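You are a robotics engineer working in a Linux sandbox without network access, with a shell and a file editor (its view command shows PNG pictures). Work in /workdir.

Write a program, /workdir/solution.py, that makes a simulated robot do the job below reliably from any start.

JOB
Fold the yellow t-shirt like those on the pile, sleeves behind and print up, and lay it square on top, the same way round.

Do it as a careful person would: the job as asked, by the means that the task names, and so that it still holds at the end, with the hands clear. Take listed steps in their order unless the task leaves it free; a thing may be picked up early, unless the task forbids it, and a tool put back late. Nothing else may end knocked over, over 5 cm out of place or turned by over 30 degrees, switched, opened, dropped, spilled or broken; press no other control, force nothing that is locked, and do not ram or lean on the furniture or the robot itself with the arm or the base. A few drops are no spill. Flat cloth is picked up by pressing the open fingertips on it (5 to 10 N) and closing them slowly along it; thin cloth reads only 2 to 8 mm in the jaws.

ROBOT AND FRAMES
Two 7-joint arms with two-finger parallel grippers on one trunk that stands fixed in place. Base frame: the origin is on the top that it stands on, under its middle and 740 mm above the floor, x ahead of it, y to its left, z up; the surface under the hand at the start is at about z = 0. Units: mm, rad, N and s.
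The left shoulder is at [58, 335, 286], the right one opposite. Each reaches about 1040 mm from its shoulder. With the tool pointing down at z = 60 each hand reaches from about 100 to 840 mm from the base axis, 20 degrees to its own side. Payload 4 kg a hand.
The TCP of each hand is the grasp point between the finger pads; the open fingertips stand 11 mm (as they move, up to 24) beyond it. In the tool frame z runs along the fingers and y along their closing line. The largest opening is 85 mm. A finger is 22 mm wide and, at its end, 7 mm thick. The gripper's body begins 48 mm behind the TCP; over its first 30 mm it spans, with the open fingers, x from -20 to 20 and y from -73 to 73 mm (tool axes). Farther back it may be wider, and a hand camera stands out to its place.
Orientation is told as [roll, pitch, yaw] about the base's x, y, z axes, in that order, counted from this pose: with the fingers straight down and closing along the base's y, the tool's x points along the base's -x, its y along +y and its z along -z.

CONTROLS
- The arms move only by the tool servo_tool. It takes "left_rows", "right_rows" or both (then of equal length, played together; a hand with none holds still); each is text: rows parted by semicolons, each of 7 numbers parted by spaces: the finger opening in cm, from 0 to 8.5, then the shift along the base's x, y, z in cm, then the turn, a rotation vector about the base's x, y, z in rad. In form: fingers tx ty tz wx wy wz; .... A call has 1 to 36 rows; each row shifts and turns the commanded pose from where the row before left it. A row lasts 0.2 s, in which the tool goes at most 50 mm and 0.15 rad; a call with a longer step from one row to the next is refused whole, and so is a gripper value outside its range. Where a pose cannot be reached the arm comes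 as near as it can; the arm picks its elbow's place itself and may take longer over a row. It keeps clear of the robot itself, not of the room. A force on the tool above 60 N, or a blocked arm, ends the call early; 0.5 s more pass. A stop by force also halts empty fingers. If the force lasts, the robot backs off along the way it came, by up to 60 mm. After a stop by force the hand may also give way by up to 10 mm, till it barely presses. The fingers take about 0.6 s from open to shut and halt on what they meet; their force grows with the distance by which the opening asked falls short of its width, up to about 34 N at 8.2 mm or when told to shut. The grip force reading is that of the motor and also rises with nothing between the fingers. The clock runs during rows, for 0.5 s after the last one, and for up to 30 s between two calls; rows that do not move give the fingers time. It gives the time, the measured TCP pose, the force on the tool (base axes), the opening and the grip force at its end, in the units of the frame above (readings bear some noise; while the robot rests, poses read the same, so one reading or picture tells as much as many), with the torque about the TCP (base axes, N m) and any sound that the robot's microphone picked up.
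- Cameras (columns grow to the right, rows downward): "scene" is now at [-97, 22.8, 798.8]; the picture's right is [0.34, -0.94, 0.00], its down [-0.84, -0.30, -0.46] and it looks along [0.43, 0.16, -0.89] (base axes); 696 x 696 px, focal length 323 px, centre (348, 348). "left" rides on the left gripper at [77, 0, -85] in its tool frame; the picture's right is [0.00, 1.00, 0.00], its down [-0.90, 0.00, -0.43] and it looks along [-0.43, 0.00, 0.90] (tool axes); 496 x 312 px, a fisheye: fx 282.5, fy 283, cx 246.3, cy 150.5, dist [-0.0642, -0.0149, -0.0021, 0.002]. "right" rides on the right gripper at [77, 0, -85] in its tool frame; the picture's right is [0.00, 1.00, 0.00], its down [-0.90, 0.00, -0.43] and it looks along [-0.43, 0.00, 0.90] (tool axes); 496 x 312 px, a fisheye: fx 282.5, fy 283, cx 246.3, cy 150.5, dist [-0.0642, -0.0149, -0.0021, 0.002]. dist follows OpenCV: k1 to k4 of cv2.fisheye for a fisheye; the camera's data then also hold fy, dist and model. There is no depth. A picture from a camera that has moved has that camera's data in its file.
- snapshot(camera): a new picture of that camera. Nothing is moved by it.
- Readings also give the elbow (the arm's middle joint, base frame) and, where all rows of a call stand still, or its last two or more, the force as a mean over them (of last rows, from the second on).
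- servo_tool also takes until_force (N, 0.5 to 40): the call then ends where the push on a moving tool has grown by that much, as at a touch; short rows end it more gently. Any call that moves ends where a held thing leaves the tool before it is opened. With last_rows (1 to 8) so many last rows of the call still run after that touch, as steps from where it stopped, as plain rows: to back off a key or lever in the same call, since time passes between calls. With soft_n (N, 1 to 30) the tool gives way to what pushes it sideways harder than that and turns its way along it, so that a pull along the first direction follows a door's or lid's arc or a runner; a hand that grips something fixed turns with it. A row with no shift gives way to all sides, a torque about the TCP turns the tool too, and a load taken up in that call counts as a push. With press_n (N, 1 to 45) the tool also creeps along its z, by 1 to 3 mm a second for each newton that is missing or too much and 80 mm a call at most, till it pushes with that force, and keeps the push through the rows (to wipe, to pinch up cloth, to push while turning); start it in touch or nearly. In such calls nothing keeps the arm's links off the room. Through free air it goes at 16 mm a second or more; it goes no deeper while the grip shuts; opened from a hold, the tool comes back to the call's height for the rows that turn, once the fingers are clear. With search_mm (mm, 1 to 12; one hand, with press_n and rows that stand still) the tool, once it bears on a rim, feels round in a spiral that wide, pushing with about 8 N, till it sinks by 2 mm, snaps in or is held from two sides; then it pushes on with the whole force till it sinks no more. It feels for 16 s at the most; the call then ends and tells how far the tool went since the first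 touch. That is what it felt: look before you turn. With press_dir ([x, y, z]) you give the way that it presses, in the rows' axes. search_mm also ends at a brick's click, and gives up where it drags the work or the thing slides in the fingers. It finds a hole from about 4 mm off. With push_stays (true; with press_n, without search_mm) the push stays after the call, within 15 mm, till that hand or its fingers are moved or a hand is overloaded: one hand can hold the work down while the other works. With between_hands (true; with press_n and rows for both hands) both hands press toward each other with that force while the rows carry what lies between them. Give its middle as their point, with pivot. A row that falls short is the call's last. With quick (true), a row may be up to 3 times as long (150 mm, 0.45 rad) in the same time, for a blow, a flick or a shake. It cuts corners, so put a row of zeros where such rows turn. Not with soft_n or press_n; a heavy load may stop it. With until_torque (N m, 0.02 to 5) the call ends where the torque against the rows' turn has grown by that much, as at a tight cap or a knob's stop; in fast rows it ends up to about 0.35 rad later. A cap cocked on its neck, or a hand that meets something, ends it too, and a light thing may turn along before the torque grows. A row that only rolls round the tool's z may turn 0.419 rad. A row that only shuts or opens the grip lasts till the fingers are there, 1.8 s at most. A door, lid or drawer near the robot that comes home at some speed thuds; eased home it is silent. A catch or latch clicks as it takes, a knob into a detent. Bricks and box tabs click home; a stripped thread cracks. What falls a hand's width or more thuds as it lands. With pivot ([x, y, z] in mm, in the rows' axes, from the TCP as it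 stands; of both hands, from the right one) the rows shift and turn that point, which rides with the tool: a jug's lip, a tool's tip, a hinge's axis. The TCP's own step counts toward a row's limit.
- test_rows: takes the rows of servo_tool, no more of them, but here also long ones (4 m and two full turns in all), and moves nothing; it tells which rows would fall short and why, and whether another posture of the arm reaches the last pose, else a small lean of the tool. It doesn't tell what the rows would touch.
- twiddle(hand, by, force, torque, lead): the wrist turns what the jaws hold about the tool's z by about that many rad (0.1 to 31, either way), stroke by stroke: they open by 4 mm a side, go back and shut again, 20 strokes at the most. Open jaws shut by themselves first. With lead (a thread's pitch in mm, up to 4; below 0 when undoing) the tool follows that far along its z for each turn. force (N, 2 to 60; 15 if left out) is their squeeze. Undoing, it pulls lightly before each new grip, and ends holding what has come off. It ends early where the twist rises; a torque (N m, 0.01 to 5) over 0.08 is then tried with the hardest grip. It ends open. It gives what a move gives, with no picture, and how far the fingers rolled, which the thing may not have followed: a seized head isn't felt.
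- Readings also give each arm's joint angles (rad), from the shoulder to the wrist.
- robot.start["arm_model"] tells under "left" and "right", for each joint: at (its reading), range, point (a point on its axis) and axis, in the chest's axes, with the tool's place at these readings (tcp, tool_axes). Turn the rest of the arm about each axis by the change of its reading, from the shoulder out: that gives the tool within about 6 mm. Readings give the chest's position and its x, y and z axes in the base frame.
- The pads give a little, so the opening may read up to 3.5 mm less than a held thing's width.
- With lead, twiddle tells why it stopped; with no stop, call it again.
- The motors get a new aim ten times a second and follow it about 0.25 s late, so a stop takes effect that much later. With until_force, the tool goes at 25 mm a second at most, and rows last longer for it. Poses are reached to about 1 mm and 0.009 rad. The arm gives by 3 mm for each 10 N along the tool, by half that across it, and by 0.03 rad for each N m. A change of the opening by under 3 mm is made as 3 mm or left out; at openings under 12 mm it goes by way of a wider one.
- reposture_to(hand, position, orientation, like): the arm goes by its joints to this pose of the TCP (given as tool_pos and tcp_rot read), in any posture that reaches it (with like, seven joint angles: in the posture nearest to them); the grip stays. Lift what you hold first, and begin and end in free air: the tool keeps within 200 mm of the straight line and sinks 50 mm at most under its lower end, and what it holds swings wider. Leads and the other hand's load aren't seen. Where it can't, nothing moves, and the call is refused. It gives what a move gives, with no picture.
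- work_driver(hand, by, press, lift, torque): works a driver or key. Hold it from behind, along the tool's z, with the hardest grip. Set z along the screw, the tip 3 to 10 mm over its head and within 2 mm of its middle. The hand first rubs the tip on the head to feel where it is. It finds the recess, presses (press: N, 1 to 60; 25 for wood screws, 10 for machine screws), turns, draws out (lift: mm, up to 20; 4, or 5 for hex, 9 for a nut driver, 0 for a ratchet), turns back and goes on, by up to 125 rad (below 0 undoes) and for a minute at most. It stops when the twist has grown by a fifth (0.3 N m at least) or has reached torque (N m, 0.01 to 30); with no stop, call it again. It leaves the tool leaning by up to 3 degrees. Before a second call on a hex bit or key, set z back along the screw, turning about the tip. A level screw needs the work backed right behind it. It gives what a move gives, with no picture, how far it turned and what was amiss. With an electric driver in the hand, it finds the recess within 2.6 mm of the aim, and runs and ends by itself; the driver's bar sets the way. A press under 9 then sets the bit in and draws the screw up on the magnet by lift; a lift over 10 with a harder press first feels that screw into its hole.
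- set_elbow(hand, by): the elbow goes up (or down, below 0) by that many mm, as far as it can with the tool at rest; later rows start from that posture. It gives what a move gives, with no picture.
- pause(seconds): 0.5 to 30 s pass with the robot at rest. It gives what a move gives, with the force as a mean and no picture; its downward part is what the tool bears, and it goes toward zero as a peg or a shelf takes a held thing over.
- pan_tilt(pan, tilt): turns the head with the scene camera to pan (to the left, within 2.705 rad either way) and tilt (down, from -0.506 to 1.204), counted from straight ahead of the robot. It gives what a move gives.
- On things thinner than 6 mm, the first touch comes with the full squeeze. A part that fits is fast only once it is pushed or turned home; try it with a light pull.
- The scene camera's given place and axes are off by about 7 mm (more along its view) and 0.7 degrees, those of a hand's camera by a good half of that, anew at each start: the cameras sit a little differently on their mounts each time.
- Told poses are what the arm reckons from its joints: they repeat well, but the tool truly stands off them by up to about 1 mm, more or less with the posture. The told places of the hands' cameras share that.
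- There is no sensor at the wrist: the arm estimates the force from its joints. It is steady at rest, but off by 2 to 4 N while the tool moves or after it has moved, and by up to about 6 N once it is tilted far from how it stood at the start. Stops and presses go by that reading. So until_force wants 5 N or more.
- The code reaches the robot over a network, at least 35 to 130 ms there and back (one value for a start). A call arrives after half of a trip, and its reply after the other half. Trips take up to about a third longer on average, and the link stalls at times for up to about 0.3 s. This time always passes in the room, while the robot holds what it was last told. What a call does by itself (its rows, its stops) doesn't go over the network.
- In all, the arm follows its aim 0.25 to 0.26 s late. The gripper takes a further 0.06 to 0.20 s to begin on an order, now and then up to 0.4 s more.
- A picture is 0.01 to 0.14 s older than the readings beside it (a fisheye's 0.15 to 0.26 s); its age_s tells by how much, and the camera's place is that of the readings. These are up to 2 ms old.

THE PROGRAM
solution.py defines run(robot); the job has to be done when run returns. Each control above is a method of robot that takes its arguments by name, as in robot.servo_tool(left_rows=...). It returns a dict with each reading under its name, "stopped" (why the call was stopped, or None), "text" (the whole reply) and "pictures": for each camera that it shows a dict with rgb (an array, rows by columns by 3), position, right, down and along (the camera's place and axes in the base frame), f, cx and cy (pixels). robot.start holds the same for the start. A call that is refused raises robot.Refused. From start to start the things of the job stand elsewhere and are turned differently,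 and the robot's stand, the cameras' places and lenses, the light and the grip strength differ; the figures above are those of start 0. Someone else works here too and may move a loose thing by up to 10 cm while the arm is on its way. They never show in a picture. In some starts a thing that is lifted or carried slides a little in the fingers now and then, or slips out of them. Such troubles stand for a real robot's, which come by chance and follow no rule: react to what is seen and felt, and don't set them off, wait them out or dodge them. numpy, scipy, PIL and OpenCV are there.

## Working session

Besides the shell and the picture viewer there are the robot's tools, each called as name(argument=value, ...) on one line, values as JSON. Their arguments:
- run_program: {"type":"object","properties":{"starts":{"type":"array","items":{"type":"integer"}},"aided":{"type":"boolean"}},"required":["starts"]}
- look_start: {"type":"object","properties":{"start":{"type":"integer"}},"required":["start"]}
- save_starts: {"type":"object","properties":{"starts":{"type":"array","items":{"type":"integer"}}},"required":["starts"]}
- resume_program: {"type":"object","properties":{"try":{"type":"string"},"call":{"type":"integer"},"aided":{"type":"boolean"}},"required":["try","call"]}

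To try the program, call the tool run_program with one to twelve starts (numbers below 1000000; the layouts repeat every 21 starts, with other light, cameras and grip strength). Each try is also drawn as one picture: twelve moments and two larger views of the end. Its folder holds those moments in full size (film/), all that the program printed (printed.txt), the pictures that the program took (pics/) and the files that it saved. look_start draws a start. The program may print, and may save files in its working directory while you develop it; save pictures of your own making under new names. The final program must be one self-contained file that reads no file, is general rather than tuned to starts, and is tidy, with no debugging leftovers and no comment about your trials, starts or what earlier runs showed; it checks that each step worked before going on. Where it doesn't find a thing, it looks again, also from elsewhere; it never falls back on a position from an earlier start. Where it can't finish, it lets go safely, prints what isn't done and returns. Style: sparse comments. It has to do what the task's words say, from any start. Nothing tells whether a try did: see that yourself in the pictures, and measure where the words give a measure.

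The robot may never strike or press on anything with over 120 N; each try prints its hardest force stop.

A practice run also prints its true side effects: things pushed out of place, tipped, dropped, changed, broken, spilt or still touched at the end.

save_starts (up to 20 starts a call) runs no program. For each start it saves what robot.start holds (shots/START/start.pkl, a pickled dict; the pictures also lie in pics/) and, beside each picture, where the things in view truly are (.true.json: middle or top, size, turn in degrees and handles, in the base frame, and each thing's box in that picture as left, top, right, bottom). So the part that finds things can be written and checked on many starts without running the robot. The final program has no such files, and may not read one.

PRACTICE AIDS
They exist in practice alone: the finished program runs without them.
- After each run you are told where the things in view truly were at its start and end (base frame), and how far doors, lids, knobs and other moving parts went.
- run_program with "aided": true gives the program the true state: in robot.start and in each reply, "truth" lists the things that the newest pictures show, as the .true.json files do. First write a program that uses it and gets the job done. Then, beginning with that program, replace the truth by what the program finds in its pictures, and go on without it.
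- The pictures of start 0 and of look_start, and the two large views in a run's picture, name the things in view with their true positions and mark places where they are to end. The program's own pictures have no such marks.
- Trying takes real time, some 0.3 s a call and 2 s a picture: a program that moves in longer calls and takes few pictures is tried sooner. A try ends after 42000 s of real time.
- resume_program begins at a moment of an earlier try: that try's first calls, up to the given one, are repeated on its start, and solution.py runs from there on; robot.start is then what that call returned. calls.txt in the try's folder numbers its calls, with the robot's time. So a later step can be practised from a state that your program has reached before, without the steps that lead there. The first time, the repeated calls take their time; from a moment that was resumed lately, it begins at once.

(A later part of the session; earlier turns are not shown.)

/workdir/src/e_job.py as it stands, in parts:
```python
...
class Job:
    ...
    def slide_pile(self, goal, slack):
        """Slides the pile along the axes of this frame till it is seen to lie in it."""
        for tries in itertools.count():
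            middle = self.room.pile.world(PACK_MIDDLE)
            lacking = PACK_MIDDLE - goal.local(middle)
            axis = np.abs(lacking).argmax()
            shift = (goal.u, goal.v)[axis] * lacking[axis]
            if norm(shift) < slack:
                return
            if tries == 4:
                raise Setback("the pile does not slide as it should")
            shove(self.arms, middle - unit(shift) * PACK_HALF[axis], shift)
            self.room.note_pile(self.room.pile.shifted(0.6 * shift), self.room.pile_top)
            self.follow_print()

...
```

```bash
cd /workdir && cat src/c_arms.py
```

```text
# ---------------------------------------------------------------- moving the arms

# A path is an array of poses with two more columns: how firmly the jaws are to stay level, and the stage.
FIRM, STAGE = 7, 8
APPROACH, DOWN, PINCH, CARRY, RELEASE, RETURN = range(6)
LEANS = grid(np.arange(-1.25, 1.3, 0.125), np.arange(-1.25, 1.3, 0.125))
LEANS = LEANS[norm(LEANS) < 1.26]
LEAN_STEPS = np.float32(norm(LEANS[:, None] - LEANS) ** 2)
SKEWS = 0, -0.35, 0.35, -0.75, 0.75, -1.15, 1.15, -1.57, 1.57
UNSAFE = 1e5


def node(p, stage, firm=0.0):
    return np.r_[p[:7], firm, stage]


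def at_stage(paths, stage):
    return {hand: path[1:][path[1:, STAGE] == stage] for hand, path in paths.items()}


def halved(run):
    """A run of things with the middles between them put in."""
    twice = np.repeat(run, 2, axis=0)
    return (twice[1:] + twice[:-1]) / 2


def refined(paths):
    """The paths of the hands with nodes put in between, the same number for each."""
    counts = np.max([np.ceil(norm(np.diff(p[:, :3], axis=0)) / 94) for p in paths.values()], 0)
    stages = next(iter(paths.values()))[1:, STAGE]
    free = (stages == APPROACH) | (stages == RETURN)
    counts = np.maximum(counts, np.where(free, 4, 1)).astype(int)
    result = {}
    for hand, path in paths.items():
        nodes, base = [path[:1]], SHOULDER[hand][:2]
        for a, b, count, skirt in zip(path, path[1:], counts, free):
            leg = np.linspace(a, b, count + 1)[1:]
            leg[:, STAGE] = b[STAGE]
            leg[:-1, FIRM] = min(a[FIRM], b[FIRM])
            if skirt:
                least = min(270, norm(a[:2] - base), norm(b[:2] - base))
                out = leg[:, :2] - base
                leg[:, :2] = base + unit(out) * np.maximum(norm(out), least)[:, None]
            nodes.append(leg)
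        result[hand] = np.vstack(nodes)
    return result


class Track:
    """One hand's path, with what each lean of the tool would cost at each node."""

    def __init__(self, room, hand, path, extra=0.0, sway=np.zeros((1, 1, 3))):
        self.room, self.hand, self.path, self.extra = room, hand, path, extra
        self.poses = np.repeat(path[:, None, :7], len(LEANS), 1).astype(np.float32)
        # In a pinch both fingertips have to bear, so the tool leans only about the jaws' closing line.
        closing = perp(way(path[:, None, 3])) * np.isin(path[:, STAGE], (DOWN, PINCH))[:, None, None]
        tipped = dot(LEANS - path[:, None, 4:6], closing)
        self.poses[..., 4:6] = LEANS - closing * tipped[..., None]
        self.balls = (arm_balls(hand, self.poses) + sway[:, None]).astype(np.float32)
        self.cost = self.node_costs(self.poses, self.balls) + over(np.abs(tipped) - 0.09, 0.05)
        for end in (0, -1):
            self.cost[end] = np.where(np.arange(len(LEANS)) == norm(LEANS - path[end, 4:6]).argmin(), 0, 1e4)
        self.bound = self.rating(self.cost.min(1))

    def node_costs(self, poses, balls):
        off = poses[..., 4:6] - self.path[:, None, 4:6]
        tipped = dot(off, perp(way(self.path[:, None, 3])))
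        twist = tipped ** 2 + 0.3 * norm(off) ** 2 + over(norm(off) - 0.8, 0.3)
        return self.room.pose_cost(self.hand, poses, balls) + 1.5 * norm(off) ** 2 + self.path[:, FIRM, None] * twist

    def rating(self, costs):
        return self.extra + costs.max() + 0.1 * costs.sum()

    def solve(self, others=None):
        """The cheapest smooth run of leans clear of the other arm's balls, as (path, balls, cost)."""
        cost = self.cost
        if others is not None:
            clash = clash_cost(self.balls, others[:, None].astype(np.float32))
            cost = cost + np.vstack([0 * clash[:1], clash[1:]])
        steps = norm(np.diff(self.path[:, :3], axis=0))
        total, came_from = cost[0], []
        for step, here in zip(steps, cost[1:]):
            through = np.float32(total - total.min()) + LEAN_STEPS * np.float32(900 / (step + 4))
            came_from.append(through.argmin(1))
            total = through[np.arange(len(LEANS)), came_from[-1]] + here
        picks = [total.argmin()]
        for back in came_from[::-1]:
            picks.append(back[picks[-1]])
        index = np.arange(len(cost)), np.array(picks[::-1])
        path = self.path.copy()
        path[1:-1, 4:6] = self.poses[index][1:-1, 4:6]
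        path[1:-1, :3] += self.allowance(path)[1:-1]
        return path, self.balls[index], self.rating(cost[index])

    @staticmethod
    def allowance(path):
        """Shifts for a leaning hand: it pinches with its lower corners, and hooks the edge that it leans over."""
        x, y, _ = tool_axes(path)
        stage = path[:, STAGE]
        corner = np.clip(30 * x[stage == DOWN, 2].sum(), -9, 9)
        shifts = corner * x * ~np.isin(stage, (APPROACH, RETURN))[:, None]
        aloft = (stage == CARRY) & (np.roll(stage, -1) == CARRY)
        shifts[~aloft, 2] = (10 * np.abs(x[:, 2]) + (path[:, 6] / 2 + 4) * np.abs(y[:, 2]))[~aloft]
        ending = ~aloft & np.isin(stage, (CARRY, RELEASE))
        if ending.any():
            out = unit(path[ending][-1, :2] - path[ending][0, :2])
            shifts[ending, :2] -= out * 30 * max(dot(path[ending][:-1, 4:6], out).mean(), 0)
        return shifts

    def judge(self, path, balls, others, strain):
        """The cost of a solved path with the arm as it will really stand."""
        costs = self.node_costs(path[:, None], balls[:, None])[:, 0] + clash_cost(balls, others) + strain
        intrusion = self.room.intrusion(balls)
        gaps = clearance(halved(balls), halved(np.broadcast_to(others, balls.shape)))
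        unsafe = intrusion[1:].max() > max(10, intrusion[0]) or gaps[1:].min() < min(-8, gaps[0] - 3)
        return self.rating(costs[1:]) + UNSAFE * unsafe


class Arms:
    def __init__(self, robot):
        self.robot, self.reading = robot, robot.start
        self.opening = {hand: min(self.reading[hand + "_width"], 85.0) for hand in HANDS}
        self.room = self.home = None
        self.mount, self.chains = {}, {}
        for hand in HANDS:
            self.chains[hand] = Chain(robot.start["arm_model"][hand], robot.start["chest position"])
            camera, p = robot.start["pictures"][hand], self.pose(hand)
            axes = np.array(tool_axes(p))
            self.mount[hand] = dict(camera, position=axes @ (camera["position"] - p[:3]),
                                    **{name: axes @ camera[name] for name in ("right", "down", "along")})

    def pose(self, hand):
        turn = Rotation.from_euler("xyz", self.reading[hand + "_tcp_rot"])
        z = turn.apply(-UP)
        lean = unit(z[:2]) * np.arccos(np.clip(-z[2], -1, 1))
        tip = np.array(self.reading[hand + "_tool_pos"]) + TIP * z
        yaw = heading((Rotation.from_rotvec([-lean[1], lean[0], 0]) * turn).apply([-1, 0, 0]))
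        wound = azimuth(hand, tip) + self.joints(hand)[6] * SENSE[hand]
        return pose(tip, tip[2], wound + wrap(yaw - wound), self.opening[hand], lean)

    def joints(self, hand):
        return np.array(self.reading[hand + "_joint angles"], float)

    def balls(self, hand):
        p = self.pose(hand)
        return arm_balls(hand, p, self.reading[hand + "_elbow"] - arm_balls(hand, p)[ELBOW])

    def holds(self, hand, least=0.8):
        return self.opening[hand] < 20 and self.reading[hand + "_width"] > least

    def touching(self):
        pushed = any(norm(np.array(self.reading[hand + "_wrist_force"])) > 18 for hand in HANDS)
        return "a hand touches something" if pushed else None

    def picture(self, name, reply=None):
        """A camera's picture, with the parts of the robot that may hide things in it."""
        camera = (reply or self.robot.snapshot(camera=name))["pictures"][name]
        parts = [MAST]
        for hand in HANDS:
            chain = np.vstack([np.c_[self.balls(hand), BALL_RADII], (*SHOULDER[hand][:2], 20, 45)])
            if hand != name:
                p = self.pose(hand)
                _, y, z = tool_axes(p)
                parts.append([(*(p[:3] - back * z + side * y), 24) for back in (25, 60) for side in (-48, 48)])
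            parts.append(along_line(chain[ELBOW if hand == name else 0:], 35))
        return dict(camera, rgb=balanced(camera["rgb"]), raw=camera["rgb"], robot=np.vstack(parts))

    def rows(self, paths, step, turn, paced=True):
        """Rows of servo_tool that lead from the present poses through the paths, at a pace the joints can keep."""
        def between(poses):
            x, y, z = tool_axes(poses)
            turns = Rotation.from_matrix(np.stack([x, y, z], -1))
            return np.c_[poses[1:, 6] / 10, np.diff(poses[:, :3] - TIP * z, axis=0) / 10,
                         (turns[1:] * turns[:-1].inv()).as_rotvec()]

        paths = {hand: np.vstack([self.pose(hand), path[:, :7]]) for hand, path in paths.items()}
        needs = [self.chains[hand].course(self.joints(hand), path)[2][1:] if paced else np.abs(np.diff(path[:, 3])) / 2
                 for hand, path in paths.items()]
        rows = {hand: [] for hand in paths}
        for i, count in enumerate(1 + np.max(needs, 0).astype(int)):
            while True:
                legs = {hand: between(np.linspace(path[i], path[i + 1], count + 1)) for hand, path in paths.items()}
                if all(norm(leg[:, 1:4]).max() * 10 <= step and norm(leg[:, 4:]).max() <= turn
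                       for leg in legs.values()):
                    break
                count += 1
            for hand, leg in legs.items():
                leg[:, 0] = paths[hand][i + 1, 6] / 10
                rows[hand].extend(leg)
        return rows

    @staticmethod
    def as_text(rows):
        return {hand + "_rows": "; ".join(" ".join(f"{v:.4f}" for v in row) for row in hand_rows)
                for hand, hand_rows in rows.items()}

    def play(self, rows, **options):
        """Returns why the arms stopped early, or None."""
        for first in range(0, len(next(iter(rows.values()))), 36):
            part = {hand: hand_rows[first:first + 36] for hand, hand_rows in rows.items()}
            self.reading = self.robot.servo_tool(**self.as_text(part), **options)
            if self.reading["stopped"]:
                for hand in rows:
                    if f"{hand} hand" in self.reading["stopped"] and "something outside" in self.reading["stopped"]:
                        self.room.widen_margin(self.balls(hand))
                return self.reading["stopped"]
            self.opening.update({hand: hand_rows[-1][0] * 10 for hand, hand_rows in part.items()})
        return None

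    def foreseen(self, hand, path):
        """The arm's balls along a path, and the strain on its joints."""
        elbows, strain, _ = self.chains[hand].course(self.joints(hand), path)
        return arm_balls(hand, path, elbows - arm_balls(hand, path)[:, ELBOW]), strain

    def staggered(self, paths):
        """Free paths of both hands, with one held back as long as gives them room to pass."""
        paths = {hand: np.vstack([self.pose(hand), paths[hand][:, :7]]) for hand in HANDS}
        left, right = (halved(self.foreseen(hand, paths[hand])[0]) for hand in HANDS)
        last = len(paths["left"]) - 1

        def order(lag, end):
            return [np.clip(np.arange(end + abs(lag) + 1) - max(wait, 0), 0, end) for wait in (lag, -lag)]

        def cost(lag):
            a, b = (balls[index] for balls, index in zip((left, right), order(2 * lag, 2 * last)))
            gaps, steps = np.minimum(clearance(a, b), clearance(b, a)), norm(np.diff((a - b)[:, PALM], axis=0))
            return over(55 - gaps[1:], 12) @ steps + 8 * abs(lag)

        lag = min(range(-last, last + 1), key=cost)
        return {hand: paths[hand][index[1:]] for hand, index in zip(HANDS, order(lag, last))}

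    def follow(self, paths, quick=False, slack=10.0, pace=1.0):
        """Moves through the paths; returns why the hands did not arrive, or None."""
        if quick and len(paths) == 2 and not any(map(self.holds, HANDS)):
            paths = self.staggered(paths)
        for _ in range(2):
            stopped = (self.play(self.rows(paths, 125, 0.42), quick=True) if quick
                       else self.play(self.rows(paths, 48 * pace, 0.145 * pace)))
            if stopped:
                return stopped
            if all(norm(self.pose(hand)[:3] - path[-1, :3]) < slack for hand, path in paths.items()):
                return None
            paths, quick = self.still_ahead(paths), False
        return "a hand fell short"

    def still_ahead(self, paths):
        gaps = sum(norm(path[:, :3] - self.pose(hand)[:3]) for hand, path in paths.items())
        first = min(gaps.argmin() + 1, len(gaps) - 1)
        return {hand: path[first:] for hand, path in paths.items()}

    def in_reach(self, paths):
        paths = {hand: path[path[:, STAGE] < RETURN][1:] for hand, path in paths.items()}
        count = len(next(iter(paths.values())))
        keep = np.unique(np.linspace(0, count - 1, min(count, 33)).round().astype(int))
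        rows = self.rows({hand: path[keep] for hand, path in paths.items()}, 1000, 3, False)
        try:
            return "fall short" not in self.robot.test_rows(**self.as_text(rows))["text"]
        except self.robot.Refused:
            return True

    def fitted(self, tracks):
        """The leans of the tracks fitted to each other, as (cost, paths)."""
        if len(tracks) == 1:
            (hand, track), = tracks.items()
            path, _, cost = track.solve(self.balls(OTHER[hand])[None])
            return cost, {hand: path}
        balls = {hand: track.solve()[1] for hand, track in tracks.items()}
        # The first pass yields only half of the way, so that both hands share the dodging.
        balls["left"] = (balls["left"] + tracks["left"].solve(balls["right"])[1]) / 2
        paths, costs = {}, {}
        for hand in ("right", "left", "right"):
            paths[hand], balls[hand], costs[hand] = tracks[hand].solve(balls[OTHER[hand]])
        return sum(costs.values()), paths

    def joined(self, tracks, bearable):
        """The best paths for the tracks, as (cost, paths), allowing for how the elbows will sway on them."""
        plans = []
        for _ in range(3):
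            hoped, paths = self.fitted(tracks)
            balls, sway, strain = {hand: self.balls(hand) for hand in HANDS}, {}, {}
            for hand, path in paths.items():
                balls[hand], strain[hand] = self.foreseen(hand, path)
                sway[hand] = balls[hand] - arm_balls(hand, np.c_[tracks[hand].path[:, :3], path[:, 3:]])
            cost = sum(tracks[hand].judge(path, balls[hand], balls[OTHER[hand]], strain[hand])
                       for hand, path in paths.items())
            plans.append((cost, paths))
            if cost < hoped + 4 or hoped > bearable + 10:
                break
            tracks = {hand: Track(self.room, hand, old.path, old.extra, sway[hand]) for hand, old in tracks.items()}
        return min(plans, key=lambda plan: plan[0])

    def move(self, goals, bearable=UNSAFE):
        """A move through free air; returns why the hands did not arrive, or None."""
        paths = refined({hand: np.array([node(self.pose(hand), APPROACH), node(goal, APPROACH)])
                         for hand, goal in goals.items()})
        cost, paths = self.joined({hand: Track(self.room, hand, path) for hand, path in paths.items()}, bearable)
        if cost >= bearable:
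            return "the way is not clear"
        return self.follow({hand: path[1:] for hand, path in paths.items()}, quick=True)

    def straighten(self, hand):
        """Brings a swayed elbow back over the line from the shoulder to the wrist."""
        p, joints = self.pose(hand), self.joints(hand)
        balls = arm_balls(hand, p)
        if abs(joints[2]) < 0.3 or self.room.intrusion(balls) > 0:
            return
        out = azimuth(hand, balls[WRIST])
        tilt = np.arcsin(dot(balls[ELBOW, :2] - SHOULDER[hand][:2], way(out)) / UPPER_ARM)
        like = [SENSE[hand] * out, tilt, 0, joints[3], 0, joints[5], SENSE[hand] * (p[3] - out)]
        with contextlib.suppress(self.robot.Refused):
            self.reading = self.robot.reposture_to(hand=hand, position=list(self.reading[hand + "_tool_pos"]),
                                                   orientation=list(self.reading[hand + "_tcp_rot"]),
                                                   like=[float(angle) for angle in like])

    def settle_in(self, room):
        """Chooses for each hand a place to wait, as far out to its own side as the room allows."""
        self.room, self.home = room, {}
        for hand in HANDS:
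            angles = np.arange(-1.4, 1.45, 0.1)
            poses = np.array([pose(SHOULDER[hand][:2] + 390 * way(a), 200, a, 85) for a in angles])
            balls = arm_balls(hand, poses)
            cost = room.pose_cost(hand, poses, balls) + over(room.intrusion(balls) + 40, 15)
            self.home[hand] = poses[np.argmin(cost + np.abs(angles + 0.7 * SENSE[hand]))]

    def go_home(self):
        low = {hand: self.pose(hand)[None] + np.eye(7)[2] * 90 for hand in HANDS if self.pose(hand)[2] < 80}
        if low:
            self.follow(low)
        for hands in (HANDS, HANDS[:1], HANDS[1:], HANDS[:1]):
            away = {hand: self.home[hand] for hand in hands if norm(self.pose(hand)[:4] - self.home[hand][:4]) > 12}
            if away:
                self.move(away)
            for hand in hands:
                self.straighten(hand)

    def open_up(self):
        shut = [hand for hand in HANDS if self.opening[hand] < 20]
        if shut:
            self.play({hand: [[4, 0, 0, 0, 0, 0, 0]] * 4 for hand in shut})

    def let_go(self):
        """Sets down what the hands hold, well within the table, and takes them clear."""
        holding = [hand for hand in HANDS if self.holds(hand)]
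        if holding:
            middle, xy = np.mean([self.pose(hand)[:2] for hand in holding], 0), self.room.map.xy
            place = xy.reshape(-1, 2)[np.argmin(self.room.heap_cost + (norm(xy - middle) / 200) ** 2)]
            if len(holding) == 1:
                self.move({OTHER[holding[0]]: self.home[OTHER[holding[0]]]})
            held = {hand: self.pose(hand) for hand in holding}
            for share, z in ((0.2, 420), (1, 420), (1, 90)):
                shift = share * (place - middle)
                self.move({hand: pose(p[:2] + shift, z, p[3], 0, p[4:6]) for hand, p in held.items()})
        self.open_up()
        self.go_home()


class Grip:
    """A pinch across the cloth's edge: one finger on the cloth, the other outside it and lower by the tilt.

    Strictness is the cost of a skew, overrun how much further skewed jaws take a fold,
    and bulk what the jaws should read at least.
    """

    def __init__(self, edge, out, depth=28.0, z=0.0, strictness=2.0, overrun=0.0, tilt=0.0, bulk=1.85):
        self.out, self.z, self.tilt, self.bulk = unit(out), z, tilt, bulk
        self.strictness, self.overrun = strictness, overrun
        self.at, self.opening = edge - self.out * depth, depth + 11


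def errand_tracks(arms, errand):
    """For each hand of {hand: (grip, route)} the best ways to turn its jaws; a route's yaws count from the pinch."""
    paths = {}
    for hand, (grip, route) in errand.items():
        over_it = pose(grip.at + grip.out * grip.opening / 2, grip.z + 90, 0, grip.opening)
        on_it = pose(over_it, grip.z + 7, 0, grip.opening)
        shut = pose(grip.at, grip.z + 4, 0, 0)
        paths[hand] = np.array([node(arms.pose(hand), APPROACH), node(over_it, APPROACH, 5),
                                node(on_it, DOWN, grip.strictness), node(shut, PINCH, grip.strictness),
                                *route, node(arms.home[hand], RETURN)])
    paths, tracks = refined(paths), {}
    for hand, path in paths.items():
        grip, stage = errand[hand][0], path[:, STAGE]
        reached, leaving = np.argmax(stage == DOWN) - 1, np.argmax(stage == RETURN) - 1
        carried = np.cumsum(stage == CARRY) / (stage == CARRY).sum() * (stage < RETURN)
        tracks[hand] = []
        for skew, half_turns in itertools.product(SKEWS, range(-2, 3)):
            overrun = grip.overrun * min((skew / 0.75) ** 2, 1)
            extra = grip.strictness * (abs(skew) + skew ** 2) + overrun / 7
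            if len(tracks[hand]) == 4 and extra > tracks[hand][2].bound:
                break
            turned = path.copy()
            turned[reached:leaving + 1, 3] += heading(perp(grip.out)) + half_turns * np.pi + skew
            turned[:reached + 1, 3] = np.linspace(path[0, 3], turned[reached, 3], reached + 1)
            turned[leaving:, 3] = np.linspace(turned[leaving, 3], path[-1, 3], len(path) - leaving)
            wound = np.abs(turned[:, 3] - azimuth(hand, turned)).max()
            if wound < 3.0:
                out = way(heading(grip.out) + skew)
                turned[reached:reached + 2, :2] = grip.at + out * grip.opening / 2
                turned[reached:reached + 3, 4:6] = -out * grip.tilt
                turned[:, :2] += carried[:, None] * grip.out * overrun
                tracks[hand].append(Track(arms.room, hand, turned, extra + 0.05 * wound))
                tracks[hand] = sorted(tracks[hand], key=lambda track: track.bound)[:4]
    return tracks


Plan = collections.namedtuple("Plan", "cost paths errand")


def choose_plan(arms, errands, good=12.0, bearable=150.0):
    """The plan for the best of (cost, errand) that the robot says it can follow, or None."""
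    plans = []
    for extra, errand in errands:
        tracks, best = errand_tracks(arms, errand), bearable
        for picked in sorted(itertools.product(*tracks.values()), key=lambda p: sum(t.bound for t in p))[:8]:
            if sum(track.bound for track in picked) < best:
                plan = Plan(*arms.joined(dict(zip(tracks, picked)), best), errand)
                if plan.cost < good:
                    if arms.in_reach(plan.paths):
                        return plan
                elif plan.cost < bearable:
                    plans.append((extra + plan.cost, plan))
                    best = min(best, plan.cost + 5)
    return next((plan for _, plan in sorted(plans, key=lambda pair: pair[0])[:14] if arms.in_reach(plan.paths)), None)


def pinch(arms, grips, open_at, shut_at):
    """Presses the open fingers down and shuts them, the inner one staying in place.

    A hand that gets too little tries again, wider and deeper in the cloth; returns each hand's shift.
    """
    inward = {hand: unit(shut_at[hand][:2] - open_at[hand][:2]) for hand in grips}
    hands, shifts = list(grips), {}
    for wider in (0, 12, 24):
        again, rows = {}, {}
        for hand in hands:
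            opening, shifts[hand] = grips[hand].opening + wider, inward[hand] * 0.65 * wider
            deeper = open_at[hand][:7] + np.r_[inward[hand] * 0.15 * wider, np.zeros(5)]
            again[hand] = np.array([arms.pose(hand) + np.eye(7)[2] * 8, deeper + np.eye(7)[2] * 25, deeper])
            again[hand][:, 6] = 25, opening, opening
            shutting = [[opening / 60 * left, *inward[hand] * opening / 120, 0, 0, 0, 0] for left in range(5, -1, -1)]
            rows[hand] = [[opening / 10, 0, 0, 0, 0, 0, 0]] * 4 + shutting
        if wider:
            arms.follow(again, slack=14)
        trouble = arms.play(rows, press_n=10, press_dir=[0, 0, -1])
        hands = [hand for hand in hands if not arms.holds(hand, grips[hand].bulk)]
        if trouble or not hands:
            break
    if trouble or not all(arms.holds(hand, 0.7 * grip.bulk) for hand, grip in grips.items()):
        arms.open_up()
        raise Miss(trouble or "the pinch came up empty")
    return shifts


def carry_out(arms, plan, pace):
    """Pinches the cloth, takes it along the plan's paths and lets go of it."""
    approach, down, shut, carry, leave, home = (at_stage(plan.paths, stage) for stage in range(6))
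    trouble = arms.follow(approach, quick=True) or arms.touching() or arms.follow(down, slack=14)
    if trouble:
        raise Miss(trouble)
    shifts = pinch(arms, {hand: grip for hand, (grip, _) in plan.errand.items()},
                   *({hand: path[-1] for hand, path in paths.items()} for paths in (down, shut)))
    for hand, shift in shifts.items():
        back = unit(carry[hand][-1, :2] - leave[hand][-1, :2]) * norm(shift)
        carry[hand][:, :2] += np.linspace(shift, back, len(carry[hand]))
        leave[hand][:, :2] += back
    # Cloth that comes to hang is let settle, and checked, before it is carried off and before it is laid.
    heights = next(iter(carry.values()))[:, 2]
    hanging = np.flatnonzero(heights > max(heights.max() - 16, 220)) + 1
    for leg in np.split(np.arange(len(heights)), sorted({*hanging[:1], *hanging[-1:]})):
        trouble = arms.follow({hand: path[leg] for hand, path in carry.items()}, pace=pace)
        if trouble or not all(arms.holds(hand) for hand in carry):
            raise Setback(trouble or "the cloth slipped out")
    trouble = arms.follow(leave, slack=25)
    if trouble:
        arms.open_up()
    else:
        arms.follow(home, quick=True)
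    arms.go_home()


def shove(arms, edge, shift):
    """Slides the pile with open fingertips set low against this edge, the hand leaning clear of what lies on top."""
    ahead, end, plans = unit(shift), norm(shift) - 10, []
    without_pile = copy.copy(arms.room)
    without_pile.note_pile(None, 0)
    steps = [(-50, 110, APPROACH), (-50, -9, DOWN), *((run, -9, PINCH) for run in np.linspace(-15, end, 7)),
             (end - 30, 110, RETURN)]
    leans = (0.5, 0), (0.3, 0), (0, 0), (0, 0.11), (0, -0.11)
    for hand, half_turns, (forward, aside) in itertools.product(HANDS, range(-2, 3), leans):
        yaw, lean = heading(ahead) + half_turns * np.pi, ahead * forward + perp(ahead) * aside
        if abs(yaw - azimuth(hand, edge)) < 3:
            route = [node(pose(edge + ahead * run, z, yaw, 85, lean), stage, 40) for run, z, stage in steps]
            path = refined({hand: np.array([node(arms.pose(hand), APPROACH), *route])})[hand]
            plans.append(arms.joined({hand: Track(without_pile, hand, path, 4 * (0.5 - forward))}, 40))
    for cost, paths in sorted(plans, key=lambda plan: plan[0]):
        if cost < 40 and arms.in_reach(paths):
            break
    else:
        raise Setback("the hands cannot get at the pile")
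    trouble = arms.follow(at_stage(paths, APPROACH), quick=True)
    for stage in (DOWN, PINCH):
        trouble = trouble or arms.play(arms.rows(at_stage(paths, stage), 48, 0.145), until_force=20)
    backing = np.array([pose(-30 * ahead, z, 0) for z in (8, 110)])
    arms.follow({hand: arms.pose(hand) + backing for hand in paths})


# ---------------------------------------------------------------- routes

def release(xy, z, turn, out, lean=(0.0, 0.0), stroke=36.0, firm=3.0):
    """Opens the jaws and strokes the pinched edge down flat on the way out."""
    return [node(pose(xy + out * 6, z + 2, turn, 24, lean), RELEASE, firm),
            node(pose(xy + out * 12, z + 3, turn, 24, lean), RELEASE, firm),
            node(pose(xy + out * stroke, z + 10, turn, 24, lean), RELEASE, firm / 3),
            node(pose(xy + out * stroke, z + 90, turn, 24), RELEASE)]


def fold_route(grip, end, z):
    """Takes a pinched edge over in an arc."""
    middle, half = (grip.at + end) / 2, (grip.at - end) / 2
    route = [node(pose(middle + half * np.cos(a), 4 + 0.8 * norm(half) * np.sin(a) + (z - 4) * a / np.pi, 0,
                       0, unit(half) * 0.25 * a / np.pi), CARRY, grip.strictness / 2)
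             for a in np.linspace(0, np.pi, 7)[1:]]
    return route + release(end, z, 0, -unit(half), unit(half) * 0.25)


def haul_errand(grips, sides, lift_over, target, length, floor=0.0, drag=45.0, stroke=36.0, firm=0.0):
    """Lifts the cloth till it hangs, and draws it out so that it trails from the target along its v."""
    start, turn = np.mean([grip.at for grip in grips.values()], 0), 0.0
    if len(grips) == 2:
        bar = grips["left"].at - grips["right"].at
        turn = wrap(heading(target.u * sides["left"]) - np.pi / 2) - wrap(heading(bar) - np.pi / 2)
    base = max(grip.z for grip in grips.values())
    top, touch = length + max(floor + 35, base + 20, 45), target(0, length + drag)
    steps = [(start + (lift_over - start) * 0.2, base + 0.3 * length, 0), (lift_over, top, 0)]
    count = 1 + int(abs(turn) / 0.45)
    steps += [(lift_over + (touch - lift_over) * k / count, top, turn * k / count) for k in range(1, count + 1)]
    steps += [(touch - target.v * 12, floor + length - 12, turn), (target(0, 40), floor + 32, turn),
              (target.origin, floor + 10, turn)]
    errand = {}
    for hand, grip in grips.items():
        arm = grip.at - start
        route = [node(pose(centre + norm(arm) * way(heading(arm) + angle), z, angle), CARRY, firm)
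                 for centre, z, angle in steps]
        route[-1][FIRM] += 3
        errand[hand] = grip, route + release(route[-1][:2], floor + 8, turn, -target.v, stroke=stroke, firm=firm + 3)
    return errand
```

```bash
cd /workdir && sed -i 's/if tries == 4:/if tries == 5:/' src/e_job.py && ./build.sh final && awk 'length>120' solution.py | head && grep -n "open(\|print(\|truth\|pickle\|imwrite" solution.py; python3 -m pyflakes solution.py 2>/dev/null; head -30 solution.py; cp solution.py /tmp/solution_037.py; mkdir -p /tmp/src_037; cp src/*.py /tmp/src_037/
```

```text
1923 solution.py
394:    def footprint(self, place):
1759:        rim = Cloth(view, view.footprint(own.origin)).rim
1760:        beyond_pile = own.local(rim[before.read(before.distance(before.footprint(pile.origin)), rim) > 6])
1812:    def follow_print(self):
1834:            self.follow_print()
1856:            self.follow_print()
1890:        print("The shirt does not lie square on the pile; folding it anew.")
1902:                print(f"Trying again: {trouble}")
1914:        print(f"The shirt is not folded: {reason}")
1923:            print(f"{lack}: {reason}")
"""Spread the crumpled t-shirt face down, fold it like those on the pile and lay it on top.

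Lengths are in mm, in the base frame. A hand's pose is the array
[x, y, z of the fingertips, heading of the hand's camera side, lean x, lean y, opening],
where the lean is the way the fingers point, times their angle from straight down.
"""
import collections
import contextlib
import copy
import itertools

import cv2
import numpy as np
from scipy import ndimage, optimize
from scipy.spatial.transform import Rotation

HANDS = ("left", "right")
OTHER = {"left": "right", "right": "left"}
SENSE = {"left": -1, "right": 1}
SHOULDER = {"left": np.array([60.0, 330.0, 286.0]), "right": np.array([60.0, -330.0, 286.0])}
UPPER_ARM, FOREARM, HAND, TIP = 421.0, 314.0, 334.0, 24.0
UP = np.array([0.0, 0.0, 1.0])

# The garment, as (u, v): across from its middle and up from its hem.
HALF_WIDTH, LENGTH = 158.0, 436.0
HALF_OUTLINE = np.array([(0, 0), (158, 0), (163, 259), (201, 255), (238, 332), (128, 400),
                         (63, 427), (50, 435), (25, 427), (0, 425)], float)
OUTLINE = np.vstack([HALF_OUTLINE, HALF_OUTLINE[-2:0:-1] * (-1, 1)])
PRINT_RADIUS = 48.0
# A folded one, as (u, v) from the middle of its print.
```

run_program(starts=[1037,1038,1039,1040,1041,1042,1043,1044,1045,1046,1047,1048])

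```text
start 1037: the program ran to its end; ended at 592 s after 299 calls; force stops 0; side effects: none; picture: runs/037_start1037/film.png
truly, at the start (base frame, mm): yellow souvenir t-shirt middle [226.0, -253.0, 26.0], its own corners (two of the hem, then the upper outer ends) [[242.0, -263.0, 1.0], [219.0, -200.0, 1.0], [204.0, -161.0, 5.0], [278.0, -337.0, 1.0]], the middle of its top edge [246.0, -140.0, 1.0], 24% lying open; cord bracelet bundle middle [520.0, -560.0, 17.0], turned -84.0 degrees; cord bracelet bundle middle [520.0, -720.0, 17.0], turned -98.0 degrees; folded yellow t-shirt middle [71.0, -543.0, 31.0], turned -106.0 degrees
truly, at the end (base frame, mm): yellow souvenir t-shirt middle [73.0, -551.0, 55.0], its own corners (two of the hem, then the upper outer ends) [[166.0, -540.0, 49.0], [149.0, -628.0, 45.0], [91.0, -585.0, 53.0], [105.0, -528.0, 59.0]], the middle of its top edge [178.0, -590.0, 43.0], 28% lying open; cord bracelet bundle middle [520.0, -560.0, 17.0], turned -84.0 degrees; cord bracelet bundle middle [520.0, -720.0, 17.0], turned -98.0 degrees; folded yellow t-shirt middle [79.0, -557.0, 31.0], turned -105.0 degrees; folded yellow t-shirt middle [81.0, -562.0, 10.0], turned -105.0 degrees

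start 1038: the program ran to its end; ended at 400 s after 187 calls; force stops 0; side effects: none; picture: runs/037_start1038/film.png
truly, at the start (base frame, mm): yellow souvenir t-shirt middle [283.0, 100.0, 26.0], its own corners (two of the hem, then the upper outer ends) [[302.0, 97.0, 1.0], [257.0, 146.0, 1.0], [228.0, 177.0, 5.0], [363.0, 41.0, 1.0]], the middle of its top edge [260.0, 212.0, 1.0], 24% lying open; folded yellow t-shirt middle [255.0, -142.0, 31.0], turned -107.0 degrees; folded yellow t-shirt middle [250.0, -150.0, 10.0], turned -109.0 degrees; cord bracelet bundle middle [570.0, -210.0, 17.0], turned -84.0 degrees
truly, at the end (base frame, mm): yellow souvenir t-shirt middle [241.0, -138.0, 54.0], its own corners (two of the hem, then the upper outer ends) [[344.0, -124.0, 47.0], [316.0, -203.0, 46.0], [256.0, -195.0, 51.0], [294.0, -90.0, 58.0]], the middle of its top edge [355.0, -160.0, 43.0], 27% lying open; cord bracelet bundle middle [570.0, -370.0, 17.0], turned -98.0 degrees; cord bracelet bundle middle [570.0, -210.0, 17.0], turned -84.0 degrees; folded yellow t-shirt middle [255.0, -142.0, 31.0], turned -107.0 degrees; folded yellow t-shirt middle [250.0, -150.0, 10.0], turned -109.0 degrees

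start 1039: the program ran to its end; ended at 1081 s after 491 calls; force stops 0; side effects: none; picture: runs/037_start1039/film.png
truly, at the start (base frame, mm): yellow souvenir t-shirt middle [235.0, 62.0, 26.0], its own corners (two of the hem, then the upper outer ends) [[252.0, 53.0, 1.0], [226.0, 115.0, 1.0], [209.0, 153.0, 5.0], [291.0, -19.0, 1.0]], the middle of its top edge [250.0, 176.0, 1.0], 24% lying open; folded yellow t-shirt middle [261.0, -272.0, 31.0], turned -96.0 degrees; cord bracelet bundle middle [570.0, -310.0, 17.0], turned -84.0 degrees; folded yellow t-shirt middle [259.0, -286.0, 10.0], turned -99.0 degrees; cord bracelet bundle middle [570.0, -470.0, 17.0], turned -98.0 degrees
truly, at the end (base frame, mm): yellow souvenir t-shirt middle [249.0, -264.0, 54.0], its own corners (two of the hem, then the upper outer ends) [[329.0, -229.0, 46.0], [314.0, -332.0, 49.0], [306.0, -297.0, 56.0], [278.0, -203.0, 58.0]], the middle of its top edge [363.0, -273.0, 45.0], 27% lying open; cord bracelet bundle middle [570.0, -470.0, 17.0], turned -98.0 degrees; cord bracelet bundle middle [570.0, -310.0, 17.0], turned -84.0 degrees; folded yellow t-shirt middle [261.0, -273.0, 31.0], turned -96.0 degrees; folded yellow t-shirt middle [259.0, -286.0, 10.0], turned -99.0 degrees
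The shirt does not lie square on the pile; folding it anew.

start 1040: the program ran to its end; ended at 552 s after 255 calls; force stops 0; side effects: none; picture: runs/037_start1040/film.png
truly, at the start (base frame, mm): yellow souvenir t-shirt middle [294.0, 212.0, 26.0], its own corners (two of the hem, then the upper outer ends) [[309.0, 200.0, 1.0], [292.0, 265.0, 1.0], [280.0, 305.0, 5.0], [338.0, 123.0, 1.0]], the middle of its top edge [324.0, 323.0, 1.0], 24% lying open; folded yellow t-shirt middle [221.0, -80.0, 31.0], turned -90.0 degrees; folded yellow t-shirt middle [220.0, -90.0, 10.0], turned -93.0 degrees; cord bracelet bundle middle [570.0, -110.0, 17.0], turned -84.0 degrees; cord bracelet bundle middle [570.0, -270.0, 17.0], turned -98.0 degrees
truly, at the end (base frame, mm): yellow souvenir t-shirt middle [209.0, -85.0, 54.0], its own corners (two of the hem, then the upper outer ends) [[270.0, -21.0, 46.0], [288.0, -126.0, 43.0], [254.0, -87.0, 45.0], [268.0, -102.0, 62.0]], the middle of its top edge [335.0, -87.0, 44.0], 29% lying open; cord bracelet bundle middle [570.0, -270.0, 17.0], turned -98.0 degrees; cord bracelet bundle middle [570.0, -110.0, 17.0], turned -84.0 degrees; folded yellow t-shirt middle [221.0, -80.0, 31.0], turned -90.0 degrees; folded yellow t-shirt middle [220.0, -90.0, 10.0], turned -93.0 degrees

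start 1041: the simulator could not run this start; take another

start 1042: the program ran to its end; ended at 525 s after 245 calls; force stops 0; side effects: none; picture: runs/037_start1042/film.png
truly, at the start (base frame, mm): yellow souvenir t-shirt middle [278.0, 80.0, 26.0], its own corners (two of the hem, then the upper outer ends) [[295.0, 71.0, 1.0], [269.0, 133.0, 1.0], [252.0, 171.0, 5.0], [333.0, -2.0, 1.0]], the middle of its top edge [293.0, 194.0, 1.0], 24% lying open; folded yellow t-shirt middle [264.0, -134.0, 31.0], turned -105.0 degrees; folded yellow t-shirt middle [259.0, -142.0, 10.0], turned -108.0 degrees
truly, at the end (base frame, mm): yellow souvenir t-shirt middle [250.0, -133.0, 54.0], its own corners (two of the hem, then the upper outer ends) [[345.0, -119.0, 47.0], [321.0, -194.0, 52.0], [294.0, -148.0, 55.0], [307.0, -159.0, 58.0]], the middle of its top edge [359.0, -166.0, 43.0], 28% lying open; cord bracelet bundle middle [570.0, -370.0, 17.0], turned -98.0 degrees; cord bracelet bundle middle [570.0, -210.0, 17.0], turned -84.0 degrees; folded yellow t-shirt middle [264.0, -134.0, 31.0], turned -105.0 degrees; folded yellow t-shirt middle [259.0, -142.0, 10.0], turned -108.0 degrees

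start 1043: the program ran to its end; ended at 849 s after 367 calls; force stops 0; side effects: none; picture: runs/037_start1043/film.png
truly, at the start (base frame, mm): yellow souvenir t-shirt middle [255.0, 95.0, 26.0], its own corners (two of the hem, then the upper outer ends) [[240.0, 107.0, 1.0], [252.0, 41.0, 1.0], [260.0, 0.0, 5.0], [218.0, 186.0, 1.0]], the middle of its top edge [215.0, -13.0, 1.0], 24% lying open; folded yellow t-shirt middle [296.0, 380.0, 31.0], turned 75.0 degrees; folded yellow t-shirt middle [300.0, 388.0, 10.0], turned 72.0 degrees
truly, at the end (base frame, mm): yellow souvenir t-shirt middle [311.0, 371.0, 53.0], its own corners (two of the hem, then the upper outer ends) [[205.0, 343.0, 46.0], [242.0, 445.0, 46.0], [253.0, 359.0, 47.0], [290.0, 415.0, 55.0]], the middle of its top edge [200.0, 409.0, 43.0], 29% lying open; folded yellow t-shirt middle [296.0, 380.0, 31.0], turned 75.0 degrees; folded yellow t-shirt middle [300.0, 388.0, 10.0], turned 72.0 degrees
Trying again: the sides did not fold to the pile's width
Trying again: the cloth slipped out

start 1044: the program ran to its end; ended at 483 s after 264 calls; force stops 0; side effects: none; picture: runs/037_start1044/film.png
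truly, at the start (base frame, mm): yellow souvenir t-shirt middle [256.0, 249.0, 26.0], its own corners (two of the hem, then the upper outer ends) [[237.0, 252.0, 1.0], [282.0, 203.0, 1.0], [311.0, 172.0, 5.0], [176.0, 308.0, 1.0]], the middle of its top edge [280.0, 137.0, 1.0], 24% lying open; folded yellow t-shirt middle [287.0, 518.0, 31.0], turned 87.0 degrees; folded yellow t-shirt middle [289.0, 529.0, 10.0], turned 84.0 degrees
truly, at the end (base frame, mm): yellow souvenir t-shirt middle [295.0, 527.0, 55.0], its own corners (two of the hem, then the upper outer ends) [[194.0, 487.0, 43.0], [212.0, 564.0, 53.0], [245.0, 561.0, 57.0], [255.0, 534.0, 51.0]], the middle of its top edge [187.0, 530.0, 43.0], 27% lying open; folded yellow t-shirt middle [287.0, 518.0, 31.0], turned 87.0 degrees; folded yellow t-shirt middle [289.0, 529.0, 10.0], turned 84.0 degrees

start 1045: the program ran to its end; ended at 1397 s after 604 calls; force stops 0; side effects: none; picture: runs/037_start1045/film.png
truly, at the start (base frame, mm): yellow souvenir t-shirt middle [228.0, 211.0, 26.0], its own corners (two of the hem, then the upper outer ends) [[242.0, 198.0, 1.0], [233.0, 264.0, 1.0], [227.0, 306.0, 5.0], [260.0, 118.0, 1.0]], the middle of its top edge [273.0, 317.0, 1.0], 24% lying open; cord bracelet bundle middle [520.0, -160.0, 17.0], turned -84.0 degrees; folded yellow t-shirt middle [177.0, -148.0, 31.0], turned -88.0 degrees; folded yellow t-shirt middle [176.0, -156.0, 10.0], turned -91.0 degrees
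truly, at the end (base frame, mm): yellow souvenir t-shirt middle [149.0, -145.0, 56.0], its own corners (two of the hem, then the upper outer ends) [[223.0, -134.0, 44.0], [241.0, -171.0, 46.0], [193.0, -170.0, 58.0], [197.0, -147.0, 60.0]], the middle of its top edge [268.0, -131.0, 43.0], 26% lying open; cord bracelet bundle middle [520.0, -320.0, 17.0], turned -98.0 degrees; cord bracelet bundle middle [520.0, -160.0, 17.0], turned -84.0 degrees; folded yellow t-shirt middle [177.0, -149.0, 31.0], turned -88.0 degrees; folded yellow t-shirt middle [176.0, -156.0, 10.0], turned -91.0 degrees
The shirt does not lie square on the pile; folding it anew.
Trying again: stopped in row 3 (left hand): the held thing left the tool; the commanded pose is now the measured one
The shirt does not lie square on the pile; folding it anew.

start 1046: the program ran to its end; ended at 520 s after 252 calls; force stops 0; side effects: none; picture: runs/037_start1046/film.png
truly, at the start (base frame, mm): yellow souvenir t-shirt middle [257.0, 118.0, 26.0], its own corners (two of the hem, then the upper outer ends) [[238.0, 121.0, 1.0], [283.0, 72.0, 1.0], [312.0, 41.0, 5.0], [177.0, 176.0, 1.0]], the middle of its top edge [281.0, 6.0, 1.0], 24% lying open; folded yellow t-shirt middle [286.0, 404.0, 31.0], turned 106.0 degrees; folded yellow t-shirt middle [284.0, 408.0, 10.0], turned 104.0 degrees
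truly, at the end (base frame, mm): yellow souvenir t-shirt middle [308.0, 409.0, 54.0], its own corners (two of the hem, then the upper outer ends) [[242.0, 352.0, 50.0], [215.0, 440.0, 49.0], [242.0, 396.0, 52.0], [257.0, 384.0, 50.0]], the middle of its top edge [202.0, 372.0, 43.0], 28% lying open; folded yellow t-shirt middle [286.0, 404.0, 31.0], turned 106.0 degrees; folded yellow t-shirt middle [284.0, 408.0, 10.0], turned 104.0 degrees

start 1047: the program ran to its end; ended at 1212 s after 560 calls; force stops 0; side effects: none; picture: runs/037_start1047/film.png
truly, at the start (base frame, mm): yellow souvenir t-shirt middle [127.0, 113.0, 26.0], its own corners (two of the hem, then the upper outer ends) [[108.0, 113.0, 1.0], [159.0, 70.0, 1.0], [192.0, 44.0, 5.0], [40.0, 159.0, 1.0]], the middle of its top edge [166.0, 5.0, 1.0], 24% lying open; folded yellow t-shirt middle [293.0, 411.0, 31.0], turned 90.0 degrees; folded yellow t-shirt middle [294.0, 421.0, 10.0], turned 87.0 degrees
truly, at the end (base frame, mm): yellow souvenir t-shirt middle [313.0, 404.0, 54.0], its own corners (two of the hem, then the upper outer ends) [[217.0, 395.0, 51.0], [232.0, 429.0, 55.0], [268.0, 468.0, 55.0], [271.0, 372.0, 66.0]], the middle of its top edge [198.0, 403.0, 44.0], 26% lying open; folded yellow t-shirt middle [293.0, 411.0, 31.0], turned 90.0 degrees; folded yellow t-shirt middle [294.0, 421.0, 10.0], turned 87.0 degrees
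The shirt does not lie square on the pile; folding it anew.
The shirt does not lie square on the pile; folding it anew.

start 1048: the program ran to its end; ended at 412 s after 220 calls; force stops 0; side effects: none; picture: runs/037_start1048/film.png
truly, at the start (base frame, mm): yellow souvenir t-shirt middle [283.0, -197.0, 26.0], its own corners (two of the hem, then the upper outer ends) [[300.0, -204.0, 1.0], [268.0, -146.0, 1.0], [247.0, -109.0, 5.0], [347.0, -272.0, 1.0]], the middle of its top edge [285.0, -82.0, 1.0], 24% lying open; folded yellow t-shirt middle [242.0, -519.0, 31.0], turned -117.0 degrees; folded yellow t-shirt middle [235.0, -521.0, 10.0], turned -119.0 degrees; cord bracelet bundle middle [570.0, -510.0, 17.0], turned -84.0 degrees; cord bracelet bundle middle [570.0, -670.0, 17.0], turned -98.0 degrees
truly, at the end (base frame, mm): yellow souvenir t-shirt middle [229.0, -519.0, 53.0], its own corners (two of the hem, then the upper outer ends) [[309.0, -509.0, 53.0], [266.0, -608.0, 48.0], [249.0, -586.0, 56.0], [272.0, -492.0, 52.0]], the middle of its top edge [336.0, -577.0, 43.0], 29% lying open; folded yellow t-shirt middle [242.0, -519.0, 31.0], turned -117.0 degrees; folded yellow t-shirt middle [235.0, -521.0, 10.0], turned -119.0 degrees; cord bracelet bundle middle [570.0, -510.0, 17.0], turned -84.0 degrees; cord bracelet bundle middle [570.0, -670.0, 17.0], turned -98.0 degrees
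```

```bash
cd /workdir && cat dev/true31.py && cat /tmp/m2.py; ls runs/037_start1037 runs/037_start1037/film; ls runs/037_start1041 2>/dev/null
```

```text
import sys; sys.path.insert(0,'/workdir'); from solution import *
T={
1012:([254,-250,56],[[330,-216,53],[344,-272,49],[319,-244,68],[290,-190,59]],[358,-249,43],[258,-252],-88),
1013:([315,258,54],[[234,213,47],[219,291,48],[253,290,59],[300,248,66]],[203,230,43],[302,247],99),
1014:([296,291,54],[[238,211,46],[196,321,49],[240,307,54],[276,239,59]],[190,250,43],[278,283],113),
1015:([248,-69,55],[[356,-52,43],[326,-148,46],[281,-107,49],[304,-18,57]],[348,-106,44],[249,-75],-108),
1016:([66,-542,60],[[139,-532,57],[133,-643,43],[102,-547,57],[82,-535,54]],[137,-557,50],[68,-547],-105),
1017:([239,-127,54],[[340,-107,47],[318,-193,49],[262,-142,47],[284,-100,51]],[348,-156,43],[255,-143],-107),
1018:([241,-267,55],[[337,-255,52],[324,-310,45],[296,-267,55],[286,-269,65]],[358,-280,43],[261,-272],-96),
1019:([206,-78,53],[[298,-35,46],[281,-109,47],[255,-92,50],[246,-21,56]],[326,-66,43],[221,-80],-90),
1020:([323,398,54],[[230,372,52],[259,437,53],[287,417,48],[292,335,55]],[209,404,43],[305,405],89),
1024:([166,-142,55],[[253,-90,45],[247,-180,50],[241,-147,55],[231,-132,65]],[274,-138,43],[177,-148],-88),
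1031:([230,-86,55],[[282,-43,49],[333,-76,47],[277,-61,51],[241,-34,56]],[347,-62,43],[245,-82],-70),
1032:([393,-439,55],[[354,-305,32],[462,-387,49],[453,-416,67],[392,-397,46]],[432,-334,43],[412,-424],-18)}
if __name__=='__main__':
  for k,(m,c,n,p,a) in T.items():
    F=Frame(p,np.radians(a+90)); L=lambda x:F.local(np.array(x,float)[...,:2]).round().astype(int).tolist()
    print(k,'mid',L(m),'corners',L(c),[x[2] for x in c],'neck',L(n),n[2])
__name__='y'
exec(open('/workdir/dev/replay.py').read())
T={8:([72,-544],-106),29:([90,-548],-108),50:([81,-546],-109),71:([72,-554],-102)}
rows=[[],[]]
for s,(c,a) in T.items():
    d=f'/workdir/runs/035_start{s}'; S=surveys(d); room=Room([pic(f) for f in sorted(glob.glob(d+'/pics/*_scene.png'),key=num)[:2]])
    r=pickle.load(open(sorted(glob.glob(d+'/*_end.pkl'))[-1],'rb')); q=r['pile']
    for k,(j,cc,aa) in enumerate(((-4,q['centre'][:2],q['yaw']),(-1,c,a))):
        F=Frame(cc,np.radians(aa+90)); F=Frame(F(0,-36),F.angle); room.note_pile(F,42)
        v=build(room,S[j],60,F.origin-280,F.origin+280); im,px=crop(v,F,1.5); cv2.polylines(im,[px(room.pile_outline())],True,(255,255,255),1)
        cv2.putText(im,f'{s} {("laid","back")[k]}',(3,14),0,.5,(255,255,255),1); rows[k].append(im)
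sheet(rows[0]+rows[1],4)
runs/037_start1037:
calls.txt
film
film.png
pics
printed.txt
solution.py

runs/037_start1037/film:
00_0s.png
01_33s.png
02_71s.png
03_108s.png
04_180s.png
05_235s.png
06_323s.png
07_367s.png
08_418s.png
09_474s.png
10_528s.png
11_592s.png
pics
printed.txt
solution.py
```

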